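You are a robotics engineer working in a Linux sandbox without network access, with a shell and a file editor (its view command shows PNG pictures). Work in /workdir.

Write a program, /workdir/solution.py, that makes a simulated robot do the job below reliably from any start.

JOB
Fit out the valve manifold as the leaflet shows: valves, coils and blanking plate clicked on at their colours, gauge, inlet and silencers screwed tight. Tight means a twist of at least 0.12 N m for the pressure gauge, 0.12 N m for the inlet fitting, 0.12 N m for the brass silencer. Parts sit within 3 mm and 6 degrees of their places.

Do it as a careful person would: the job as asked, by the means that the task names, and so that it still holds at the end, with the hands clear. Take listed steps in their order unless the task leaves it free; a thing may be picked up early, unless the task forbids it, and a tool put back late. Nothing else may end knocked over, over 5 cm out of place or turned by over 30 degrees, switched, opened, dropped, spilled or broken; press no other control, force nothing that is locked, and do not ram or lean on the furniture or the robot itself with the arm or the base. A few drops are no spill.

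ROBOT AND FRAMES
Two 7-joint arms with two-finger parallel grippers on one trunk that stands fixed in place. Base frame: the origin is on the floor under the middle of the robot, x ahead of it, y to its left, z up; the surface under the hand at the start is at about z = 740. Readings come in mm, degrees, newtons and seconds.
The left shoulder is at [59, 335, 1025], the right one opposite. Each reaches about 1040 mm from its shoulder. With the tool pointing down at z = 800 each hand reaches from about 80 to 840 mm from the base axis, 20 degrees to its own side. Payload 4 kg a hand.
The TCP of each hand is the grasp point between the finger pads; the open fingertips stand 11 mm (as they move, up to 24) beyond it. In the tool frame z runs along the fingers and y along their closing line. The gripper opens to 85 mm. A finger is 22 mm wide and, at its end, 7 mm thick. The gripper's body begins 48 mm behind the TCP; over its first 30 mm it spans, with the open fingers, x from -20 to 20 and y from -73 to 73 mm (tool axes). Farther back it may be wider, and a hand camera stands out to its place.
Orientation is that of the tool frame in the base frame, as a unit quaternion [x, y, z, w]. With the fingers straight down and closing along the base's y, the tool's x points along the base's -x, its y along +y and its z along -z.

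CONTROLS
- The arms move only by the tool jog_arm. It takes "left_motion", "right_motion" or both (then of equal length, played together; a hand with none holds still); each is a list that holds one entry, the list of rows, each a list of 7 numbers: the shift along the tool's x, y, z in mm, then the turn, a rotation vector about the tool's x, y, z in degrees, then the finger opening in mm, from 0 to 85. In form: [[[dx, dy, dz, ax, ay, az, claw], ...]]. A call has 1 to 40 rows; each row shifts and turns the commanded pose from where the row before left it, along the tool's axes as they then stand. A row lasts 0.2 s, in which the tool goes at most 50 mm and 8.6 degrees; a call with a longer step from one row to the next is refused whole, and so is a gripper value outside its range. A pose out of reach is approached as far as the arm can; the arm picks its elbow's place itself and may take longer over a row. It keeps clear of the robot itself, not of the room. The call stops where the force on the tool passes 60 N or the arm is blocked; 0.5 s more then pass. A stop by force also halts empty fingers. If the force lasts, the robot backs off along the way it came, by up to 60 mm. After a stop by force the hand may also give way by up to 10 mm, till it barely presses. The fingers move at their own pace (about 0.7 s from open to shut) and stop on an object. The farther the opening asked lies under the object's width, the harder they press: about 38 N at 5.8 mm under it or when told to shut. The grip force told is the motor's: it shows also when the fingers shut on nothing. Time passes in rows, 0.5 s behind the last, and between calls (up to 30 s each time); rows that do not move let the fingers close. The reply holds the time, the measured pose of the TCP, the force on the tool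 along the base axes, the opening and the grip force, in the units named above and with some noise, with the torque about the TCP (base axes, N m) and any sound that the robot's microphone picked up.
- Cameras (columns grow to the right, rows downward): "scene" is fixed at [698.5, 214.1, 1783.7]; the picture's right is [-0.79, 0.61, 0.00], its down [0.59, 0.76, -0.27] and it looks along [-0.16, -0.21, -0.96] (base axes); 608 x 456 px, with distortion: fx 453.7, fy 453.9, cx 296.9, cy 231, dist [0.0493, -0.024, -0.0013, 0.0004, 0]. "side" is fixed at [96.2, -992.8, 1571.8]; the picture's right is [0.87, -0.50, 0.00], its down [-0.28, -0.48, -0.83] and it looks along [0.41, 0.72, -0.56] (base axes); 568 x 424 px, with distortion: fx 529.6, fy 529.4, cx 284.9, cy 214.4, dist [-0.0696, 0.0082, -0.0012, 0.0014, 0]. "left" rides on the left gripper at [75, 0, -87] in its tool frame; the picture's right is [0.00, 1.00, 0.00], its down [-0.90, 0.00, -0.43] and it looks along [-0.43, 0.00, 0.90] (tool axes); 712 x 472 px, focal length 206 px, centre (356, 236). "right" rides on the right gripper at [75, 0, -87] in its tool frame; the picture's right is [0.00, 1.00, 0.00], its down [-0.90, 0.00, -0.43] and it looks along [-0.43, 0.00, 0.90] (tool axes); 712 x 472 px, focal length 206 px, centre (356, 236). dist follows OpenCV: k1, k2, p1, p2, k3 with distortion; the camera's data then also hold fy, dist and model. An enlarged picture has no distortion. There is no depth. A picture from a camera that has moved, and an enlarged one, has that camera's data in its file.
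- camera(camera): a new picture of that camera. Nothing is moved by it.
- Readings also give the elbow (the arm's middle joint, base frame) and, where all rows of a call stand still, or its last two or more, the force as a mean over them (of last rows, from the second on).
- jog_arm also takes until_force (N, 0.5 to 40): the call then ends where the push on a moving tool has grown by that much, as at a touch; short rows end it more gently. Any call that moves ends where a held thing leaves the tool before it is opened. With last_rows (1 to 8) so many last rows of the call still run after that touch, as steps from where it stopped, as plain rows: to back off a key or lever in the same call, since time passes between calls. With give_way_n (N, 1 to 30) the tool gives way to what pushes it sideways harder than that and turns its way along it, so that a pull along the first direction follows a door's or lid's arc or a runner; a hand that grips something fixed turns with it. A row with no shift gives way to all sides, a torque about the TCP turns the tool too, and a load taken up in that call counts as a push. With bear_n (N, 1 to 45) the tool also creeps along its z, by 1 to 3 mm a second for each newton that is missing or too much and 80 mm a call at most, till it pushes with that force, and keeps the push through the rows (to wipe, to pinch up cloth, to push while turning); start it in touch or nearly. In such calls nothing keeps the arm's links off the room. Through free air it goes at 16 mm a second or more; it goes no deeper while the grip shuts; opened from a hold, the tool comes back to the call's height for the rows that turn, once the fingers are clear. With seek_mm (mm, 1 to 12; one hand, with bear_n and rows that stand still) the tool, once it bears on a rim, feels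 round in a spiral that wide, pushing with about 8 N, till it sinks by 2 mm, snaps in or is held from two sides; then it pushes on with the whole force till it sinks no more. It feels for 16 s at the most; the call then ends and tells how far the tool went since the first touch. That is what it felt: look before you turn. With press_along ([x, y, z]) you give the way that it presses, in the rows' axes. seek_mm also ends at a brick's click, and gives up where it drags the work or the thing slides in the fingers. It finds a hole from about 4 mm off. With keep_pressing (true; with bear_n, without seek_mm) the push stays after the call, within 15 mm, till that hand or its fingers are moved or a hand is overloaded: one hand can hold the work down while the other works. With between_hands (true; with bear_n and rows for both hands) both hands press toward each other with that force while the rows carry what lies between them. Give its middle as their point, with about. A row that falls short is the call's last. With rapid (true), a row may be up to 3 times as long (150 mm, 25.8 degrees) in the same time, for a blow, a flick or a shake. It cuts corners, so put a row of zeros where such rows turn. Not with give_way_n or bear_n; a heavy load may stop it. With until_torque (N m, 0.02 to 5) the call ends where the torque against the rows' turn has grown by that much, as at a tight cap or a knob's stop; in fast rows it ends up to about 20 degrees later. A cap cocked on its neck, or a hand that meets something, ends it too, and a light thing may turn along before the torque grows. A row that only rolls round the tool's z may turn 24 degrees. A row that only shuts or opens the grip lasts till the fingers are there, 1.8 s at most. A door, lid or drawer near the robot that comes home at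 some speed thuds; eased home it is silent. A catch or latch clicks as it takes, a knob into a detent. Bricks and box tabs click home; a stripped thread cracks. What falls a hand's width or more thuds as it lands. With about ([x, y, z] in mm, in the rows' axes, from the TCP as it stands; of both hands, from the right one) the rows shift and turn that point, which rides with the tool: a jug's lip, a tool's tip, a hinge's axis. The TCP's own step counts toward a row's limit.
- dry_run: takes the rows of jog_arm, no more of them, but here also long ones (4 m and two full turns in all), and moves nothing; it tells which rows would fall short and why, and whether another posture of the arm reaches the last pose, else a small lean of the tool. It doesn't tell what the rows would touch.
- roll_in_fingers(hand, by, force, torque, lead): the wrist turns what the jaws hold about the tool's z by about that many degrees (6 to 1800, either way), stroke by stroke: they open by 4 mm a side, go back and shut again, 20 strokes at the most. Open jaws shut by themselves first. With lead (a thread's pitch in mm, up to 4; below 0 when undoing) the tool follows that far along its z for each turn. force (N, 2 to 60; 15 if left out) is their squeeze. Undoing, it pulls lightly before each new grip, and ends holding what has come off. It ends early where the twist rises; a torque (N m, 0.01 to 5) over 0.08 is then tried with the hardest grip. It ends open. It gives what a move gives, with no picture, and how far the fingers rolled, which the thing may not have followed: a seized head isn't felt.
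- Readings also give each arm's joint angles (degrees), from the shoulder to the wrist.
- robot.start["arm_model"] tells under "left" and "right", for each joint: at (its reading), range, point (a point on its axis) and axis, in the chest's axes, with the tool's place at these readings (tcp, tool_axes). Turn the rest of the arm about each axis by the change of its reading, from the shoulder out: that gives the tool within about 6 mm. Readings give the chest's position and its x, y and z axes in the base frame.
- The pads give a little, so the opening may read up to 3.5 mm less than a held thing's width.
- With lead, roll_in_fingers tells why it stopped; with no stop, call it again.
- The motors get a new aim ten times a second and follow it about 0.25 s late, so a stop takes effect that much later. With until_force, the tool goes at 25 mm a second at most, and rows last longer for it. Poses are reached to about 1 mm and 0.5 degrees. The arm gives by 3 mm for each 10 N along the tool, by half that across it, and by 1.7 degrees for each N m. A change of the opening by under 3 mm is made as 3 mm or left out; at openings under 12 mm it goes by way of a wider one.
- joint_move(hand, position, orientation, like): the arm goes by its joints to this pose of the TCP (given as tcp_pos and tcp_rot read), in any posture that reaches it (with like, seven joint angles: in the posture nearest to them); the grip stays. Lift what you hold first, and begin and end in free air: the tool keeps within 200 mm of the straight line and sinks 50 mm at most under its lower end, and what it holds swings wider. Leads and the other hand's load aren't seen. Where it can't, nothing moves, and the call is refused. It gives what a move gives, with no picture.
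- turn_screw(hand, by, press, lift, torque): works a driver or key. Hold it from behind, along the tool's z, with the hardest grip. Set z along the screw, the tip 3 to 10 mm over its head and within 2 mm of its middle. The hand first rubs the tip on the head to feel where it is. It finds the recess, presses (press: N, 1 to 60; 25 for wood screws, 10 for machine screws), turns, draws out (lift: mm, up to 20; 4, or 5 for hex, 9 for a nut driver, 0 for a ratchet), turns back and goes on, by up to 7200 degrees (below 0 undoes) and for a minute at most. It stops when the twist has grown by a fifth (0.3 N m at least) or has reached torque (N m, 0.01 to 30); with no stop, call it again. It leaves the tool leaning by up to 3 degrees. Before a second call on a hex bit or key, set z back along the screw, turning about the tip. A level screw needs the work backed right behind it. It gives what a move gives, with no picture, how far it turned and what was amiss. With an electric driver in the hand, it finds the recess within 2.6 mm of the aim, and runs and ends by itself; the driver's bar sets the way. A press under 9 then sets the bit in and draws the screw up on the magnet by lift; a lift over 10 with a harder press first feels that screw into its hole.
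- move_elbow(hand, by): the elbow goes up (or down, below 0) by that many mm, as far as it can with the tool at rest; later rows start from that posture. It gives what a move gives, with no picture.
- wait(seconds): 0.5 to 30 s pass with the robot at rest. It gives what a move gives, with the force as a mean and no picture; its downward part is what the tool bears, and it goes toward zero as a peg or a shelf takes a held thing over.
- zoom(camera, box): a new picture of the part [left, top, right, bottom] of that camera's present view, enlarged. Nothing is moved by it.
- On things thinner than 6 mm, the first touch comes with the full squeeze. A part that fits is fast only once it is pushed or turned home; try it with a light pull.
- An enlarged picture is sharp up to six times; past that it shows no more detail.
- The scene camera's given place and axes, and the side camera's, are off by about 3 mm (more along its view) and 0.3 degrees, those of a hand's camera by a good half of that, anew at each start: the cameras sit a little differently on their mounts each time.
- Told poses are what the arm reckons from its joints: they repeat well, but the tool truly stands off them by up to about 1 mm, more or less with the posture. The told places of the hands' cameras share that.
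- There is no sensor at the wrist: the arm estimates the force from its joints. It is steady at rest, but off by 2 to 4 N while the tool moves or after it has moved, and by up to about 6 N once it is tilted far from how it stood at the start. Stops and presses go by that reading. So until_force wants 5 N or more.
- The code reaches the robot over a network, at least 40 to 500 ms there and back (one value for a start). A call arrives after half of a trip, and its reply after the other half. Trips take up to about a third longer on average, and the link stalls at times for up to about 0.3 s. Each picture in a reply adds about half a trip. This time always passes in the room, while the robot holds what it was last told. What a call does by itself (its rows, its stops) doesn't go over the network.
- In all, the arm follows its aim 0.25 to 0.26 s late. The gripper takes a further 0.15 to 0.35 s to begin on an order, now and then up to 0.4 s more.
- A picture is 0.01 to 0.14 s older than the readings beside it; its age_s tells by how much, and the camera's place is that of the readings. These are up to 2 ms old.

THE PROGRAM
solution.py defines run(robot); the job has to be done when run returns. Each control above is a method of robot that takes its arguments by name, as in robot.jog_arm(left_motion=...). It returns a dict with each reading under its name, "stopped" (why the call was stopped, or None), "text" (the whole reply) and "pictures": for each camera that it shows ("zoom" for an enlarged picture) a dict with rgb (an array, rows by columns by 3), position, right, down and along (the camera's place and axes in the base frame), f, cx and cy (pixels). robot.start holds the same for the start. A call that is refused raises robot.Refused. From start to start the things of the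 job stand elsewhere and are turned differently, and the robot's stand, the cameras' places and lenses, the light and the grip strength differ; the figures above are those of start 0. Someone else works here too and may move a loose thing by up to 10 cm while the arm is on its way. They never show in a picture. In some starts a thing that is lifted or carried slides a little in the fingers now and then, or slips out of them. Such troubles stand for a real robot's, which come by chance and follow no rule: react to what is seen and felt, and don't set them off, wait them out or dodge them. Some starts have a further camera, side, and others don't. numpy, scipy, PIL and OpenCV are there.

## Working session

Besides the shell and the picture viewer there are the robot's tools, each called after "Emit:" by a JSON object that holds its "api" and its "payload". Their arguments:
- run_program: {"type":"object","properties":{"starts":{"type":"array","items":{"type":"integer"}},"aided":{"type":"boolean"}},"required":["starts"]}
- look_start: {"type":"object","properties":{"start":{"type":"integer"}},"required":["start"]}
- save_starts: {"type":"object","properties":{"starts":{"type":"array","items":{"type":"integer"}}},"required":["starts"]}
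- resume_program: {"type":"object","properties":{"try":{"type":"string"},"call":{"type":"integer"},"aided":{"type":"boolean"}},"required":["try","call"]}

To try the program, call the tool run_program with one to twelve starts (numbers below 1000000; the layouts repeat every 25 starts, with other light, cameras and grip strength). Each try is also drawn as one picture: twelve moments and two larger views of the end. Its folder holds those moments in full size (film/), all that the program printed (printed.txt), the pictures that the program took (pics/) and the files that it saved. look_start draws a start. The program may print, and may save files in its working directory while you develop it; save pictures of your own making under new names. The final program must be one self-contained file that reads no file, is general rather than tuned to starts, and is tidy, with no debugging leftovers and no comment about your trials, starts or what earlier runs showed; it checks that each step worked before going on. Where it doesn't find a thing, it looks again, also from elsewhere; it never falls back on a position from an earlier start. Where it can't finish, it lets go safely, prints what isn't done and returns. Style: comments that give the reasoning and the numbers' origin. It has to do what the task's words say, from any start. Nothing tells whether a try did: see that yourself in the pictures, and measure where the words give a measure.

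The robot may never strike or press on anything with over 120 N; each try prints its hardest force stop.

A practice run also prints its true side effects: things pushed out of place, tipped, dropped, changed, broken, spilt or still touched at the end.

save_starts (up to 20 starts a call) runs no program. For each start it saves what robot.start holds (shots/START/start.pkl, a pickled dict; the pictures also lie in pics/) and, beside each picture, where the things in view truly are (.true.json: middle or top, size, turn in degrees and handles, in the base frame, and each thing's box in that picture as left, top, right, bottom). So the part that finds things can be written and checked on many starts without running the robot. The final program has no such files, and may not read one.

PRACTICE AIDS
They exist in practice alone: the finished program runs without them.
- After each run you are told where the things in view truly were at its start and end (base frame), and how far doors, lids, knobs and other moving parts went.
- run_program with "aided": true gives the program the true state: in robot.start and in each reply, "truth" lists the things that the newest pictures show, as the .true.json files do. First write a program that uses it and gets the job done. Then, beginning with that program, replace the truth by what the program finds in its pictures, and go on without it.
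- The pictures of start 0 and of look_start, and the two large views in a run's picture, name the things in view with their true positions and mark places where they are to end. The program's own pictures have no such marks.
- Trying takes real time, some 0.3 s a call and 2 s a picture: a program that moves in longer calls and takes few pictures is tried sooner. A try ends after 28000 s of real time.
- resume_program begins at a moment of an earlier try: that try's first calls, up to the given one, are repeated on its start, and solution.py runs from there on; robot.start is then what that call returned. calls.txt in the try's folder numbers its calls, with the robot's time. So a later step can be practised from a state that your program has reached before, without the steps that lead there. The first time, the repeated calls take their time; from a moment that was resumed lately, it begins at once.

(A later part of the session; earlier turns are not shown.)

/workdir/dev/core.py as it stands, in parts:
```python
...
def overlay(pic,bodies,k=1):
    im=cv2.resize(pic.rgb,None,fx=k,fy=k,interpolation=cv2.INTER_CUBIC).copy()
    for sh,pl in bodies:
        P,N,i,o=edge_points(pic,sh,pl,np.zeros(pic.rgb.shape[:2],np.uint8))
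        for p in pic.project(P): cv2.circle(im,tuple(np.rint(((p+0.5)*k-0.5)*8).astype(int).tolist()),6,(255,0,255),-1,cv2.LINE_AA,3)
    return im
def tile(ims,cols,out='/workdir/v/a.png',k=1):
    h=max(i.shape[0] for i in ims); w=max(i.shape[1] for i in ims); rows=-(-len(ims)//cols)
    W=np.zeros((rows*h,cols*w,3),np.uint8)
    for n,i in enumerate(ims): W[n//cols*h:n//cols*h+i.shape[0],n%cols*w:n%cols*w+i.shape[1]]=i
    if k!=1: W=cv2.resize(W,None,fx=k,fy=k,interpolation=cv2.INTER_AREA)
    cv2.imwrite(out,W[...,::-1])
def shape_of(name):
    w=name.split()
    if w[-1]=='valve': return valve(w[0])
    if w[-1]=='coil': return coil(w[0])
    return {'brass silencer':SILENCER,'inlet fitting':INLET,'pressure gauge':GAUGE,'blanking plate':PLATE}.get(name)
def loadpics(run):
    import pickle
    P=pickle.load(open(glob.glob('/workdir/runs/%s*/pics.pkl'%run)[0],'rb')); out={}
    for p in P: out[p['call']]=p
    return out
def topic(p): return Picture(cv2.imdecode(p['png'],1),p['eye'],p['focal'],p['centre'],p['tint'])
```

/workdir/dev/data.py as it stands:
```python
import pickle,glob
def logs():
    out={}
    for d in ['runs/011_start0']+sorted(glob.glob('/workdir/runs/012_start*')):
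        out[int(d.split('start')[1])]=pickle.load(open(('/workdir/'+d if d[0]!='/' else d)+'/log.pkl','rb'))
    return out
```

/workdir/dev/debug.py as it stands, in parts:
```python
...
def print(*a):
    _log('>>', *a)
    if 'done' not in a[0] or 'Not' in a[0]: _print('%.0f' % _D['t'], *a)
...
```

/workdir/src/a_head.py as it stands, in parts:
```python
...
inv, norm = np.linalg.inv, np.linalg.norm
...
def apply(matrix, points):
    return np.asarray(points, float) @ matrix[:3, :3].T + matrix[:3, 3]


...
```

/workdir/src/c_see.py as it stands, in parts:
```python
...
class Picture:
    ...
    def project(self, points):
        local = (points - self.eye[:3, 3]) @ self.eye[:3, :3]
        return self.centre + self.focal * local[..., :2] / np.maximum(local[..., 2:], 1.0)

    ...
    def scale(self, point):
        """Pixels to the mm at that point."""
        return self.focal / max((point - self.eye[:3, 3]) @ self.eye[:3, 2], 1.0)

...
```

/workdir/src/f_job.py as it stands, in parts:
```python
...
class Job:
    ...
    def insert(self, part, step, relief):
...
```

```bash
cd /workdir && ls runs | tail -20 && cat dev/core.py dev/lg.py dev/t18.py dev/t5.py dev/ed.py
```

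```text
012_start8
012_start9
013_start1
014_start1
015_start0
015_start2
015_start3
015_start8
016_start0
016_start2
016_start3
016_start8
017_start3
017_start4
017_start5
017_start6
018_start10
018_start11
018_start7
018_start9
import sys,glob
src=''.join(open(f).read() for f in sorted(glob.glob('/workdir/src/[a-e]_*.py')))
exec(compile(src,'core','exec'))
np.set_printoptions(precision=2,suppress=True,linewidth=200)
def mkpic(c,tint,off=np.zeros(3)):
    eye=pose(np.column_stack([c['right'],c['down'],c['along']]),c['position']+(c['T'][:3,:3]@off if c.get('T') is not None else 0))
    return Picture(c['rgb'],eye,c['f'],np.array([c['cx'],c['cy']])-0.5,tint)
def overlay(pic,bodies,k=1):
    im=cv2.resize(pic.rgb,None,fx=k,fy=k,interpolation=cv2.INTER_CUBIC).copy()
    for sh,pl in bodies:
        P,N,i,o=edge_points(pic,sh,pl,np.zeros(pic.rgb.shape[:2],np.uint8))
        for p in pic.project(P): cv2.circle(im,tuple(np.rint(((p+0.5)*k-0.5)*8).astype(int).tolist()),6,(255,0,255),-1,cv2.LINE_AA,3)
    return im
def tile(ims,cols,out='/workdir/v/a.png',k=1):
    h=max(i.shape[0] for i in ims); w=max(i.shape[1] for i in ims); rows=-(-len(ims)//cols)
    W=np.zeros((rows*h,cols*w,3),np.uint8)
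    for n,i in enumerate(ims): W[n//cols*h:n//cols*h+i.shape[0],n%cols*w:n%cols*w+i.shape[1]]=i
    if k!=1: W=cv2.resize(W,None,fx=k,fy=k,interpolation=cv2.INTER_AREA)
    cv2.imwrite(out,W[...,::-1])
def shape_of(name):
    w=name.split()
    if w[-1]=='valve': return valve(w[0])
    if w[-1]=='coil': return coil(w[0])
    return {'brass silencer':SILENCER,'inlet fitting':INLET,'pressure gauge':GAUGE,'blanking plate':PLATE}.get(name)
def loadpics(run):
    import pickle
    P=pickle.load(open(glob.glob('/workdir/runs/%s*/pics.pkl'%run)[0],'rb')); out={}
    for p in P: out[p['call']]=p
    return out
def topic(p): return Picture(cv2.imdecode(p['png'],1),p['eye'],p['focal'],p['centre'],p['tint'])
import sys,re
# usage: lg.py run from_t to_t [level]  level 0: events only, 1: + results, 2: + moves
d,a,b=sys.argv[1],float(sys.argv[2]),float(sys.argv[3]); lv=int(sys.argv[4]) if len(sys.argv)>4 else 1
import glob
for f in sorted(glob.glob('/workdir/runs/%s*/log.txt'%d)):
  print('==',f.split('/')[-2])
  for l in open(f):
    try: t=float(l[:6])
    except: print(l.rstrip()); continue
    if not a<=t<=b: continue
    body=l[12:].strip(); w=body.split()[0] if body else ''
    k=2
    if w=='>>' or 'HEARD' in body or ('STOP' in body and 'as much as was asked' not in body) or 'FAIL' in body: k=0
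    elif w in('->','dry','fit') or '. roll ' in body or '. move' in body or w in('let_go','survey','shove','check'): k=1
    elif w in('travel','feel_down','recognise','first_step','look_in_hand','release','carry','advance','posture'): k=3
    if k<=lv:
        body=re.sub(r'\s+',' ',body).replace('[ ','[').replace('(1 is at the shoulder)','').replace("{'until_force': 8}",'uf').replace('hand would fall short','')
        body=re.sub(r'stopped in row (\d+) \(\w+ hand\): the force on the tool changed by as much as was asked.*?( HEARD| J |$)',r'row\1 touch\2',body)
        body=re.sub(r"\{'by.*?\}",'',body); body=re.sub(r'_[a-z_]+\.jpg','',body); body=re.sub(r'row \d+(, \d+)+ ','',body)
        print('%.0f %s %s'%(t,l[7:12].strip(),body[:190]))
import sys,time; sys.path.insert(0,'/workdir/dev')
from core import *
for n in ('red coil','pressure gauge'):
    sh=shape_of(n); t,w,c=grasps(sh); print(n,np.unique(w,return_counts=True))
P=loadpics('017_start5'); p=P[527]; pic=topic(p); sh=coil('yellow'); t0=time.time()
M=shift(617,-20,739.6)
f=locate(pic,sh,np.array([557,70,752.]),([739.6],[747.6,759.6]),[(MANIFOLD,M)],[(hand_shape(85),p['tool'])]); print(f,time.time()-t0)
t0=time.time(); r=Relief(739.6,lambda p:np.full(p.shape[:-1],739.6),[(MANIFOLD,M)]); r.at(np.array([557,70,752.]),30); print(time.time()-t0)
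import sys; sys.path.insert(0,'/workdir/dev')
from core import *
from data import logs
import pickle,time
L=logs(); F=pickle.load(open('/workdir/v/fits.pkl','rb'))
exec(open('/workdir/src/f_job.py').read())
class R: start=pickle.load(open('/workdir/shots/0/start.pkl','rb'))
MAN={0:(617,-70),1:(567,-20),2:(617,-120),3:(617,-20),4:(617,-70),5:(617,-20),7:(617,-120),8:(567,-20),9:(617,-120)}
def lean(T): return '%2.0f%s'%(np.degrees(np.arccos(min(1,-T[2,2]))),'^' if T[2,0]>0.1 else 'v' if T[2,0]<-0.1 else ' ')
for n in map(int,sys.argv[1:]):
    J=Job(R); J.manifold=shift(*MAN[n],740); J.fixtures=[(MANIFOLD,J.manifold),(HOLDER,J.manifold@shift(-20,300,0))]
    J.leaflet=(215,-220,200)
    fits=[(k.split('_')[1],pl) for m,k,pl,*_ in F if m==n]
    for p in J.parts:
        i=[i for i,(k,pl) in enumerate(fits) if k==p.name or ('silencer' in k and 'silencer' in p.name)][0]; p.place=fits.pop(i)[1]
    t0=time.time()
    for p in J.parts:
        line='%d %-14s'%(n,p.name)
        for _ in range(4):
            try:
                pl=Planner(J.arms,J.relief(p),p.shape,shift(0,0,p.proud)@J.seat(p),[]); s=pl.first_step(p.place)
            except Setback as e: line+=' FAIL'; break
            if s is None:
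                t1=time.time(); a,b,c=plan_shove(J.arms,J.relief(p),J.relief(),p.shape,p.place,[]); line+=' shove %s %s>%s %.0fs'%(a.side,b[:3,3].round(),c[:3,3].round(),time.time()-t1)
                if s is None: break
            T2=s.target@inv(s.held); i=np.argmin(abs(pl.tools-inv(s.held)).sum((1,2)))
            line+=' | %s w%.0f+%d c%.2f %s>%s st %.1f,%.1f'%(s.arm.side[0],s.width,s.slack,pl.own_cost[i],lean(s.tool),lean(T2),s.arm.strain(shift(0,0,90)@s.tool),s.arm.strain(shift(0,0,90)@T2))
            p.place=s.target
            if s.final: break
            line+=' @%d,%d'%tuple(s.target[:2,3])
        p.place=J.seat(p); print(line)
    print('time',time.time()-t0)
def sub(p,old,new):
    s=open(p).read(); assert s.count(old)==1,(p,s.count(old),old); open(p,'w').write(s.replace(old,new))
def between(p,a,b,new):
    s=open(p).read(); assert s.count(a)==1,(p,s.count(a),a); i=s.index(a); j=s.index(b,i) if b else len(s); open(p,'w').write(s[:i]+new+s[j:])
A,B,C,D,P,F=['/workdir/src/%s.py'%n for n in('a_head','b_shapes','c_see','d_arm','e_plan','f_job')]
DBG='/workdir/dev/debug.py'
```

```bash
cd /workdir && python dev/lg.py 018_start7 0 9999 0 | grep -v HEARD | uniq -f2 -c | head -70; ls runs/018_start7 | head -5; ls runs/018_start7 | tail -12
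```

```text
      1 == 018_start7
      1 165 #73 >> rear silencer: TEST DROP at [628. -229.8 812.7]
      1 432 #155 . roll r 0  [642.5 -268. 797.7] F [-0.5 1.3 -1.1] w 31.9 STOP the twist at the wrist rose to the torque asked for rolled 244.0 4
      1 434 #156 >> rear silencer: done
      1 507 #197 >> front silencer: TEST DROP at [548.9 -262.6 817.2]
      1 735 #274 . roll r 0  [590.9 -267.9 796.5] F [1.2 0.1 0.4] w 31.9 STOP the twist at the wrist rose to the torque asked for rolled 60.0 3
      1 736 #275 >> front silencer: done
      1 802 #313 >> inlet fitting: TEST DROP at [635.7 72.8 818.1]
      1 1063 #394 . roll l 0  [617.3 34.8 798.9] F [0.7 -0.2 -0.8] w 32.9 STOP the twist at the wrist rose to the torque asked for rolled 270.0 4
      1 1064 #395 >> inlet fitting: done
      1 1089 #411 >> pressure gauge: TEST DROP at [626. 14. 817.1]
     13 1099 #430 >> pressure gauge: there is no room to take it
      1 1219 #461 >> red valve: TEST DROP at [631.3 -74.4 817.5]
      1 1364 #533 >> red valve: done
      1 1428 #564 >> yellow valve: TEST DROP at [644. -135. 840.3]
      1 1536 #621 >> yellow valve: done
      1 1620 #661 >> green valve: TEST DROP at [598.5 -198.4 842.1]
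      1 1716 #718 >> green valve: done
      1 1745 #733 >> blanking plate: TEST DROP at [624.2 -215.6 843. ]
     13 1755 #749 >> blanking plate: there is no room to take it
      1 1822 #768 >> red coil: TEST DROP at [608.9 -56. 841.6]
      1 1957 #850 >> red coil: it doesn't go in
      1 2037 #902 >> red coil: done
      1 2068 #921 >> yellow coil: TEST DROP at [668.4 -138.8 841.2]
      1 2118 #961 >> yellow coil: the left arm can't reach the pose
      1 2218 #1021 >> yellow coil: done
      1 2250 #1039 >> green coil: TEST DROP at [628.7 -180.7 841.4]
      1 2378 #1114 >> green coil: done
     14 2378 #1114 >> pressure gauge: there is no room to take it
     14 2378 #1114 >> blanking plate: there is no room to take it
      1 2410 #1117 >> Not done: pressure gauge, blanking plate
calls.txt
film
film.png
log.txt
o000_holder.jpg
o192_blanking_plate.jpg
o193_pressure_gauge.jpg
o194_pressure_gauge.jpg
o195_green_coil.jpg
o196_hand_green_coil.jpg
o197_green_coil.jpg
o198_hand_green_coil.jpg
o199_green_coil.jpg
pics
pics.pkl
printed.txt
solution.py
```

```bash
cd /workdir && cat > dev/t19.py <<'EOF'
import sys; sys.path.insert(0,'/workdir/dev')
from core import *
ims=[]
for run,call in (('018_start7',430),('018_start7',749),('018_start9',106),('018_start9',644),('018_start10',855),('018_start11',287)):
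    P=loadpics(run); c=max(k for k in P if k<=call and 'locate' in P[k]); p=P[c]; L=p['locate']; pic=topic(p)
    print(run,c,L['name'],L['found'][0][:3,3],L['found'][0][:3,2],L['found'][1:], [ (t['name'],t['centre'],t.get('tilt')) for t in p['truth'] if t['name']==L['name']])
    ims.append(overlay(pic,[(shape_of(L['name']),L['found'][0])]))
tile(ims,3,k=0.7)
EOF
python dev/t19.py
```

```text
018_start7 430 pressure gauge [705.84 -44.3  770.77] [-0.93 -0.06 -0.37] (np.float64(0.5739350560921681), np.float64(1.3912710219396582)) [('pressure gauge', [687.0, -45.0, 764.0], 106)]
018_start7 749 pressure gauge [709.1  -38.23 773.08] [-0.78 -0.1  -0.62] (np.float64(0.6422149820834493), np.float64(1.554727050757547)) [('pressure gauge', [691.0, -37.0, 767.0], 128)]
018_start9 106 inlet fitting [757.87  75.23 751.17] [-0.99  0.12 -0.  ] (np.float64(0.7607990988992207), np.float64(1.64062143616788)) [('inlet fitting', [741.0, 79.0, 751.0], 90)]
018_start9 644 blanking plate [ 769.22 -102.13  740.08] [0. 0. 1.] (np.float64(0.8970948793295608), np.float64(1.8470821699539361)) [('blanking plate', [768.0, -103.0, 748.0], 0)]
018_start10 855 green coil [622.28 -26.91 780.35] [ 0.77 -0.64  0.  ] (np.float64(0.40501289783457356), np.float64(1.166342146650025)) [('green coil', [624.0, -53.0, 809.0], 86)]
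018_start11 287 inlet fitting [550.51 156.99 767.64] [-0.11 -0.99 -0.04] (np.float64(0.5851648826610102), np.float64(1.48057148481557)) [('inlet fitting', [548.0, 128.0, 779.0], 90)]
```

View /workdir/v/a.png

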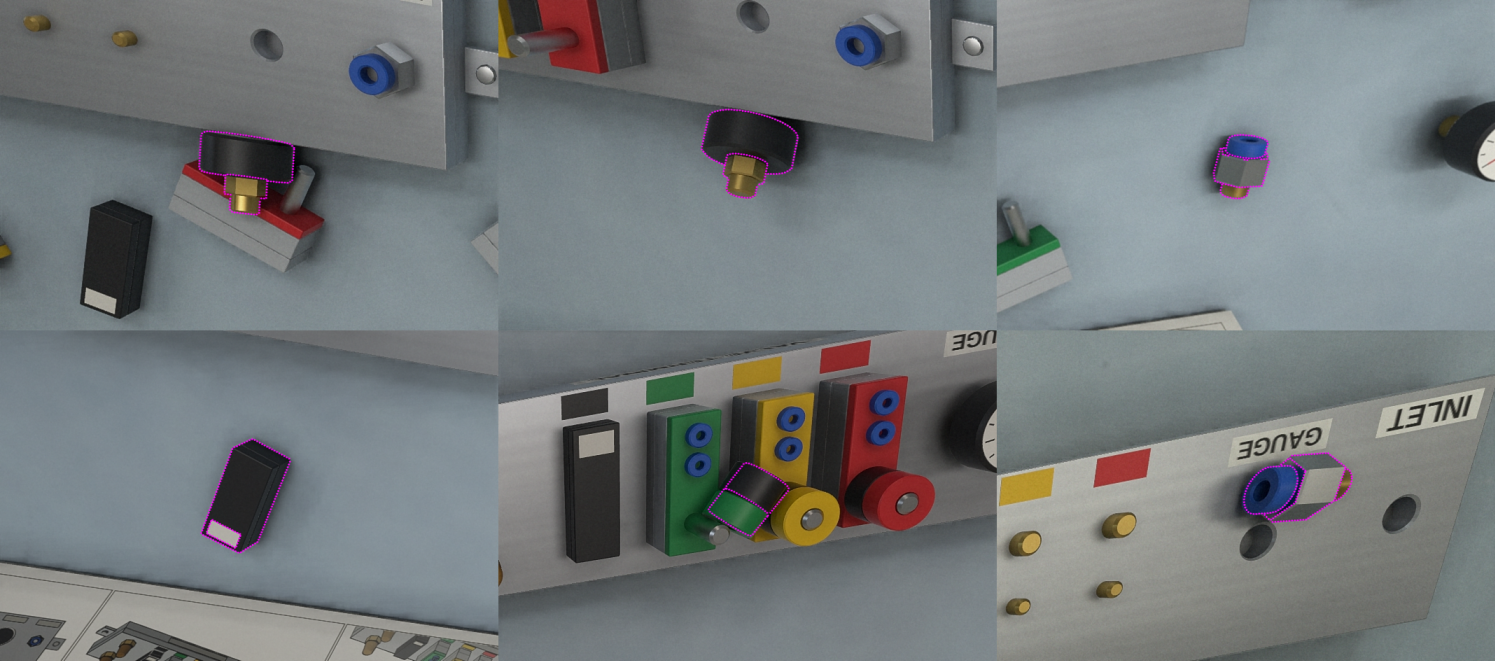

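```bash
cd /workdir && for s in 9 10 11; do python dev/lg.py 018_start$s 0 9999 0 | grep -v 'HEARD\|roll\|done$' | uniq -f2 -c | head -40; done
```

```text
      1 == 018_start9
      1 130 #57 >> rear silencer: TEST DROP at [631.5 -208.3 813. ]
     12 239 #106 >> rear silencer: there is no room to take it
      1 343 #122 >> front silencer: TEST DROP at [582.7 -223.3 814.5]
      1 657 #216 >> inlet fitting: TEST DROP at [616.9 26.4 816.7]
      1 889 #286 >> pressure gauge: TEST DROP at [592.5 -68.3 817.5]
      1 1165 #368 >> red valve: TEST DROP at [595.7 -109.7 817.6]
      1 1375 #453 >> yellow valve: TEST DROP at [632.4 -97.1 840.4]
      1 1618 #557 >> green valve: TEST DROP at [620.7 -132.6 840.2]
     12 1809 #644 >> blanking plate: there is no room to take it
      1 1873 #660 >> red coil: TEST DROP at [671.3 -58.6 841.7]
      1 2021 #735 >> red coil: it doesn't go in
      1 2137 #798 >> yellow coil: TEST DROP at [645.2 -156.5 841.6]
      1 2254 #860 >> green coil: TEST DROP at [662.3 -153. 841.6]
     13 2527 #987 >> rear silencer: there is no room to take it
      1 2613 #1016 >> blanking plate: TEST DROP at [597.2 -189.5 843.5]
      1 2740 #1082 >> Not done: rear silencer
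      1 == 018_start10
      1 123 #58 >> rear silencer: TEST DROP at [623. -84.1 814.4]
      1 389 #143 >> front silencer: TEST DROP at [617.9 -157.4 816.1]
      1 617 #212 >> inlet fitting: TEST DROP at [629.8 135.5 817.9]
      1 811 #273 >> pressure gauge: TEST DROP at [595.5 92.3 817. ]
      1 1013 #338 >> red valve: TEST DROP at [626.4 2.8 817.4]
      1 1124 #390 . jog_ r 2 [607.3 9.5 822. ] F [-1.1 -2.9 2.4] w 11.6 STOP stopped in row 2 (right hand): the held thing left the tool; the commanded pose is now the measured one
      1 1124 #390 >> red valve: it slipped out of the fingers
      1 1214 #441 >> yellow valve: TEST DROP at [619.1 -50.6 842.1]
      1 1411 #543 >> green valve: TEST DROP at [629.7 -93.6 842.2]
      1 1621 #640 >> blanking plate: TEST DROP at [586.9 -149.9 846.1]
      1 1776 #726 . jog_ r 18 [669.2 -213.5 875. ] F [-0.8 -0.8 -1.7] w 0.0 STOP stopped in row 7 (right hand): the held thing left the tool; the commanded pose is now the measured one
      1 1778 #728 >> red coil: it slipped out of the fingers
      1 1867 #787 >> yellow coil: TEST DROP at [658.7 -5.2 841.6]
      1 1958 #846 >> green coil: TEST DROP at [603.3 -46.1 841.1]
     27 1968 #855 >> green coil: there is no room to take it
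      1 1998 #859 >> Not done: green coil
      1 == 018_start11
      1 154 #72 >> rear silencer: TEST DROP at [561.3 -58.5 814.5]
      1 412 #142 >> front silencer: the fingers did not close on it
      1 510 #175 >> front silencer: TEST DROP at [546.2 -70. 816.7]
      1 800 #271 >> inlet fitting: TEST DROP at [554.3 153.9 817.9]
     12 808 #287 >> inlet fitting: there is no room to take it
      1 884 #303 >> pressure gauge: TEST DROP at [605. 101.4 817.3]
      1 994 #360 >> pressure gauge: held like this it can't be put in
     11 1111 #423 >> pressure gauge: it doesn't go in
      1 2372 #1117 >> red valve: TEST DROP at [572.6 88.1 815.9]
      1 2535 #1189 >> yellow valve: TEST DROP at [524.7 -23.5 842. ]
      1 2801 #1317 >> green valve: TEST DROP at [519. -2.4 842. ]
      1 2928 #1383 >> blanking plate: TEST DROP at [514.7 -62.7 843.2]
      1 3013 #1432 . jog_ r 2 [563.4 -60.8 808.4] F [-0.4 1.6 0.4] w 12.9 STOP stopped in row 2 (right hand): the held thing left the tool; the commanded pose is now the measured one
      1 3013 #1432 >> blanking plate: it slipped out of the fingers
      1 3072 #1468 >> red coil: TEST DROP at [552.7 99.4 842.3]
      1 3154 #1522 >> red coil: it doesn't go in
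      1 3252 #1589 >> yellow coil: TEST DROP at [610.9 49.5 841.5]
      1 3276 #1604 >> yellow coil: it is no longer where it was
      1 3402 #1677 >> yellow coil: it is not in its seat
      1 3468 #1711 >> green coil: TEST DROP at [623.2 -39.1 840.6]
      1 3773 #1839 >> pressure gauge: it is not in its seat
      1 3938 #1881 >> The manifold is fitted out.
```

```bash
cd /workdir && python dev/lg.py 018_start9 130 240 1 | cut -c1-220 | head -40; echo; python dev/lg.py 018_start9 1790 1810 1 | cut -c1-220 | uniq -f2 | head -20; echo;  python dev/lg.py 018_start7 1745 1756 1 | cut -c1-220 | uniq -f2 | head -12
```

```text
== 018_start9
130 #57 >> rear silencer: TEST DROP at [631.5 -208.3 813. ]
130 #57 survey
139 #61 . move r 0  [631.9 -226.1 887.6] F [0.5 2.4 2.4] w 60.8
144 #67 -> near [753.6 -108.1 751.2] [726.9 -97.7 751.2] z[96 -28 0] x[-28 -96 0] ERR [0.7 1.1 0.2] truth tilt 90 yaw -29.0 q0.82/1.66 o013
144 #68 -> near [762.9 -341. 751.2] [744.9 -362.4 751. ] z[63 78 0] x[78 -63 0] ERR [1. -0.8 -0. ] truth tilt 90 yaw 39.0 q0.75/1.63 o014
144 #69 -> near [773.2 -55.7 751.2] [801.8 -46.9 750.9] z[-94 -33 0] x[-33 94 0] ERR [1.4 -1.5 -0.1] truth tilt 90 yaw -173.0 q0.73/1.60 o015
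144 #70 -> near [689.7 -169. 750.5] [677.6 -153.1 753.5] z[62 -77 -14] x[78 63 0] ERR [0.9 2.4 0.5] truth tilt 97 yaw 35.0 q0.71/1.49 o016
144 #71 -> near [572.1 272.9 750.5] [591.7 279. 753.4] z[-95 -28 -14] x[28 -96 0] ERR [2.2 1.1 0.4] truth tilt 98 yaw -164.0 q0.80/1.58 o017
144 #72 -> near [655.9 -376.3 753.2] [655.2 -376. 740.1] z[0 0 100] x[100 -1 0] ERR [0.2 0. 0.1] truth tilt 0 yaw -112.0 q0.83/1.66 o018
144 #73 -> near [576.1 -384.8 753.2] [575.2 -384.6 740.1] z[0 0 100] x[100 -3 0] ERR [1.2 -0.6 0.1] truth tilt 0 yaw 152.0 q0.76/1.49 o019
144 #74 -> near [502.8 -382.1 753.2] [503.3 -382. 740.2] z[0 0 100] x[100 -7 0] ERR [1.3 0. 0.2] truth tilt 0 yaw -82.0 q0.75/1.49 o020
144 #75 -> near [750.4 -161.2 748.2] [751.4 -162.4 740. ] z[0 0 100] x[-92 -38 0] ERR [1.4 1.6 -0. ] truth tilt 0 yaw 113.0 q0.76/1.68 o021
144 #76 -> near [743.4 200.9 759.7] [742.6 200.2 740.2] z[0 0 100] x[100 2 0] ERR [1.6 1.2 0.7] truth tilt 0 yaw 76.0 q0.72/1.62 o022
144 #77 -> near [742.5 78.4 751.2] [758.3 75.6 751.2] z[-99 12 0] x[-12 -99 0] ERR [0.9 -1.4 0.2] truth tilt 90 yaw 173.0 q0.75/1.63 o023
144 #77 -> no step
144 #77 shove rear silencer
227 #86 survey
239 #96 -> near [753.7 -107. 751.2] [726.6 -97.7 751.2] z[96 -28 0] x[-28 -96 0] ERR [0.4 1.1 0.2] truth tilt 90 yaw -29.0 q0.83/1.67 o024
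239 #97 -> near [762.2 -341.3 751.2] [744.4 -362.6 751. ] z[63 78 0] x[78 -63 0] ERR [0.6 -1. -0. ] truth tilt 90 yaw 39.0 q0.75/1.63 o025
239 #98 -> near [772.9 -56.2 751.2] [801.2 -47.1 750.9] z[-94 -33 0] x[-33 94 0] ERR [0.8 -1.7 -0.1] truth tilt 90 yaw -173.0 q0.72/1.59 o026
239 #99 -> near [570.9 273.2 750.5] [591.5 279.1 753.4] z[-95 -28 -14] x[28 -96 0] ERR [2. 1.1 0.4] truth tilt 98 yaw -164.0 q0.80/1.57 o027
239 #100 -> near [701.6 -208.6 750.5] [689.4 -193.4 745.4] z[75 -66 -12] x[66 75 1] ERR [3.4 0.5 -7.1] truth tilt 98 yaw 44.0 q0.86/1.71 o028
239 #101 -> near [655.4 -376.5 753.2] [654.8 -376.1 740.1] z[0 0 100] x[100 -1 0] ERR [-0.2 -0.1 0.1] truth tilt 0 yaw -112.0 q0.82/1.64 o029
239 #102 -> near [574.6 -384.4 753.2] [574.9 -384.7 740.1] z[0 0 100] x[100 8 0] ERR [0.9 -0.7 0.1] truth tilt 0 yaw 152.0 q0.76/1.50 o030
239 #103 -> near [502.7 -382. 753.2] [502.9 -382.1 740.2] z[0 0 100] x[100 -4 0] ERR [0.9 -0.1 0.2] truth tilt 0 yaw -82.0 q0.77/1.51 o031
239 #104 -> near [751. -161.4 748.2] [751.2 -162.4 739.9] z[0 0 100] x[-92 -39 0] ERR [1.2 1.6 -0.1] truth tilt 0 yaw 113.0 q0.78/1.69 o032
239 #105 -> near [742.3 200.5 759.7] [742.3 200.2 740.2] z[0 0 100] x[100 3 0] ERR [1.3 1.2 0.7] truth tilt 0 yaw 76.0 q0.71/1.60 o033
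239 #106 -> near [740.9 77.8 751.2] [757.9 75.2 751.2] z[-99 12 0] x[-12 -99 0] ERR [0.5 -1.8 0.2] truth tilt 90 yaw 173.0 q0.76/1.64 o034
239 #106 -> no step
239 #106 shove rear silencer
239 #106 >> rear silencer: there is no room to take it
239 #106 -> no step
239 #106 shove rear silencer
239 #106 >> rear silencer: there is no room to take it
239 #106 -> no step
239 #106 shove rear silencer
239 #106 >> rear silencer: there is no room to take it
239 #106 -> no step
239 #106 shove rear silencer

== 018_start9
1795 #632 survey
1809 #640 -> near [582.3 -186.1 750.5] [588.9 -208. 775.6] z[-44 89 -11] x[-90 -44 3] ERR [1.5 0.2 -4.8] truth tilt 98 yaw 116.0 q0.85/1.67 o126
1809 #641 -> near [655.8 -375.8 753.2] [655.2 -375.9 740.1] z[0 0 100] x[100 -4 0] ERR [0.2 0.1 0.1] truth tilt 0 yaw -112.0 q0.83/1.65 o127
1809 #642 -> near [575.1 -384.4 753.2] [575.2 -384.5 740.1] z[0 0 100] x[100 9 0] ERR [1.2 -0.5 0.1] truth tilt 0 yaw 152.0 q0.78/1.51 o128
1809 #643 -> near [503.2 -382.6 753.2] [503.2 -381.9 740.2] z[0 0 100] x[100 -4 0] ERR [1.2 0.1 0.2] truth tilt 0 yaw -82.0 q0.76/1.50 o129
1809 #644 -> near [769.3 -100.9 748.2] [769.2 -102.1 740.1] z[0 0 100] x[-91 42 0] ERR [1.2 0.9 0.1] truth tilt 0 yaw 65.0 q0.90/1.85 o130
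1809 #644 -> no step
1809 #644 shove blanking plate
1809 #644 >> blanking plate: there is no room to take it
1809 #644 -> no step
1809 #644 shove blanking plate
1809 #644 >> blanking plate: there is no room to take it
1809 #644 -> no step
1809 #644 shove blanking plate
1809 #644 >> blanking plate: there is no room to take it
1809 #644 -> no step
1809 #644 shove blanking plate
1809 #644 >> blanking plate: there is no room to take it
1809 #644 -> no step

== 018_start7
1751 #737 . move r 0  [623.7 -208.2 912.6] F [-1.2 -0.9 0.7] w 84.5
1755 #742 -> near [683.8 -352.3 753.1] [684.1 -352.3 740. ] z[0 0 100] x[99 16 0] ERR [-0.9 -0.3 -0. ] truth tilt 0 yaw 77.0 q0.81/1.63 o136
1755 #743 -> near [688.8 -40.9 752.1] None NONE q0.21/0.81 o137
1755 #744 -> near [689.1 -37.2 752.1] None NONE q0.24/0.82 o138
1755 #745 -> near [512. -253.4 753.1] [511.5 -253.7 740.1] z[0 0 100] x[100 4 0] ERR [-0.5 -0.7 0.1] truth tilt 0 yaw -77.0 q0.88/1.51 o139
1755 #746 -> near [679.9 -401.5 753.1] [680.4 -401.7 740. ] z[0 0 100] x[100 -4 0] ERR [-0.6 -0.7 -0. ] truth tilt 0 yaw 17.0 q0.82/1.64 o140
1755 #747 -> near [685.6 -40.3 748.1] [678.1 -39.6 763.4] z[28 46 -84] x[14 -89 -44] ERR [35.3 185.1 -19.3] truth tilt 180 yaw 149.0 q0.41/1.31 o141
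1755 #748 -> near [811.3 -526.6 759.6] None NONE q0.00/0.00 o142
1755 #749 -> near [697.5 -39.9 759.6] [709.1 -38.2 773.1] z[-78 -10 -62] x[44 -79 -42] ERR [3. -3.2 -6. ] truth tilt 128 yaw -126.0 q0.64/1.55 o143
1755 #749 -> no step
1755 #749 shove blanking plate
```

```bash
cd /workdir && cp -r src /tmp/src_018 && cat > dev/locset.py <<'EOF'
"""collect locate contexts with truth"""
import sys,pickle; sys.path.insert(0,'/workdir/dev')
from core import *
out=[]
for d in sorted(glob.glob('/workdir/runs/01[6-9]*')+glob.glob('/workdir/runs/02*')):
    try: P=pickle.load(open(d+'/pics.pkl','rb'))
    except Exception: continue
    n=0;m=0;seen=[]
    for p in P:
        L=p.get('locate')
        if not L or L['name']=='holder' or not p['truth']: continue
        tr=p['truth']; tr=tr.get('things',[]) if isinstance(tr,dict) else tr
        c=[t for t in tr if t['name']==L['name'] or ('silencer' in t['name'] and 'silencer' in L['name'])]
        if not c: continue
        pic=topic(p); sh=shape_of(L['name'])
        t=min(c,key=lambda t:norm(pic.project(np.array(t['centre'],float))-pic.project(L['near'])))
        px=norm(pic.project(np.array(t['centre'],float))-pic.project(L['near']))/pic.scale(L['near'])
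        there=px<22
        err=norm(apply(L['found'][0],sh.middle)-t['centre'])
        ok=L['found'][1]>0.38 and L['found'][2]>1.0
        M=L['known'][0][1]; loc=apply(inv(M),t['centre'])
        nearM=abs(loc[0])<85 and abs(loc[1])<215
        regular=any(abs(L['found'][0][2,2]-r[2,2])<0.002 for r in sh.rests)
        n+=1
        if (there and (err>3.5 or not ok or not regular)) or (not there and ok) or (nearM and n%6==0) or n%25==0:
            p=dict(p); p['t']=t; p['there']=there; p['run']=d.split('/')[-1]; p['err']=err; p['ok']=ok; p.pop('truth'); out.append(p); m+=1
    print(d,n,m)
pickle.dump(out,open('/workdir/v/locset.pkl','wb'))
for p in out:
    if (p['there'] and (p['err']>4.5 or not p['ok'])) or (not p['there'] and p['ok']): print(p['run'],p['call'],p['locate']['name'],'there' if p['there'] else 'FALSE','err %.1f'%p['err'],'q %.2f %.2f'%p['locate']['found'][1:],p['t']['centre'],p['t'].get('tilt'))
print(len(out))
EOF
python dev/locset.py
```

```text
/workdir/runs/016_start0 0 0
/workdir/runs/016_start2 0 0
/workdir/runs/016_start3 0 0
/workdir/runs/016_start8 0 0
/workdir/runs/017_start3 0 0
/workdir/runs/017_start4 0 0
/workdir/runs/017_start5 0 0
/workdir/runs/017_start6 0 0
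/workdir/runs/018_start10 119 12
/workdir/runs/018_start11 275 58
/workdir/runs/018_start7 175 29
/workdir/runs/018_start9 166 38
018_start10 34 brass silencer there err 6.1 q 0.84 1.68 [638.0, 360.0, 750.0] 98
018_start10 855 green coil there err 34.7 q 0.41 1.17 [624.0, -53.0, 809.0] 86
018_start11 35 brass silencer there err 5.4 q 0.83 1.65 [540.0, 252.0, 752.0] 81
018_start11 46 brass silencer there err 5.3 q 0.70 1.56 [485.0, 230.0, 750.0] 98
018_start11 86 brass silencer there err 5.6 q 0.82 1.63 [540.0, 252.0, 752.0] 81
018_start11 136 brass silencer there err 4.7 q 0.57 1.33 [540.0, 252.0, 752.0] 81
018_start11 164 brass silencer there err 4.5 q 0.57 1.30 [455.0, 206.0, 750.0] 97
018_start11 287 inlet fitting there err 17.4 q 0.59 1.48 [548.0, 128.0, 779.0] 90
018_start11 376 inlet fitting there err 14.5 q 0.61 1.51 [545.0, 130.0, 779.0] 90
018_start11 501 inlet fitting there err 30.0 q 0.53 1.42 [546.0, 128.0, 779.0] 90
018_start11 559 inlet fitting there err 13.5 q 0.62 1.52 [547.0, 128.0, 779.0] 90
018_start11 688 inlet fitting there err 13.1 q 0.63 1.53 [547.0, 129.0, 779.0] 90
018_start11 748 inlet fitting there err 16.0 q 0.61 1.52 [547.0, 129.0, 779.0] 90
018_start11 1056 green coil there err 5.1 q 0.95 1.68 [542.0, -279.0, 753.0] 0
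018_start11 1479 inlet fitting there err 6.7 q 0.58 1.37 [545.0, 130.0, 779.0] 90
018_start11 1604 yellow coil there err 0.7 q 0.54 0.89 [664.0, 46.0, 753.0] 180
018_start11 1677 yellow coil there err 9.0 q 0.67 1.39 [584.0, 20.0, 813.0] 0
018_start7 210 brass silencer there err 5.3 q 0.80 1.65 [527.0, -294.0, 750.0] 97
018_start7 747 blanking plate FALSE err 189.4 q 0.41 1.31 [645.0, -221.0, 776.0] 180
018_start7 749 pressure gauge there err 7.5 q 0.64 1.55 [691.0, -37.0, 767.0] 128
018_start7 782 blanking plate FALSE err 186.4 q 0.40 1.31 [645.0, -221.0, 776.0] 180
018_start7 865 blanking plate FALSE err 185.5 q 0.42 1.33 [645.0, -221.0, 776.0] 180
018_start7 931 blanking plate FALSE err 190.4 q 0.42 1.33 [645.0, -221.0, 776.0] 180
018_start7 1052 blanking plate FALSE err 189.8 q 0.41 1.32 [645.0, -221.0, 776.0] 180
018_start9 100 brass silencer there err 7.9 q 0.86 1.71 [702.0, -208.0, 750.0] 98
018_start9 134 brass silencer there err 6.2 q 0.85 1.70 [702.0, -208.0, 750.0] 98
018_start9 146 brass silencer there err 5.7 q 0.73 1.55 [702.0, -208.0, 750.0] 98
018_start9 565 brass silencer there err 6.7 q 0.68 1.36 [578.0, -188.0, 778.0] 98
018_start9 618 brass silencer there err 5.0 q 0.83 1.64 [578.0, -189.0, 778.0] 98
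018_start9 640 brass silencer there err 5.0 q 0.85 1.67 [578.0, -189.0, 778.0] 98
018_start9 669 red coil there err 6.8 q 0.78 1.67 [827.0, -56.0, 756.0] 122
018_start9 744 brass silencer there err 4.7 q 0.82 1.64 [578.0, -189.0, 778.0] 98
018_start9 806 brass silencer there err 5.2 q 0.86 1.67 [578.0, -189.0, 778.0] 98
018_start9 869 brass silencer there err 4.8 q 0.84 1.65 [578.0, -189.0, 778.0] 98
018_start9 889 brass silencer there err 5.2 q 0.83 1.65 [578.0, -189.0, 778.0] 98
018_start9 910 brass silencer there err 4.8 q 0.83 1.64 [578.0, -189.0, 778.0] 98
018_start9 932 brass silencer there err 5.0 q 0.83 1.64 [578.0, -189.0, 778.0] 98
018_start9 986 brass silencer there err 6.6 q 0.82 1.64 [543.0, -146.0, 750.0] 97
018_start9 1024 brass silencer there err 6.5 q 0.83 1.65 [543.0, -146.0, 750.0] 97
137
```

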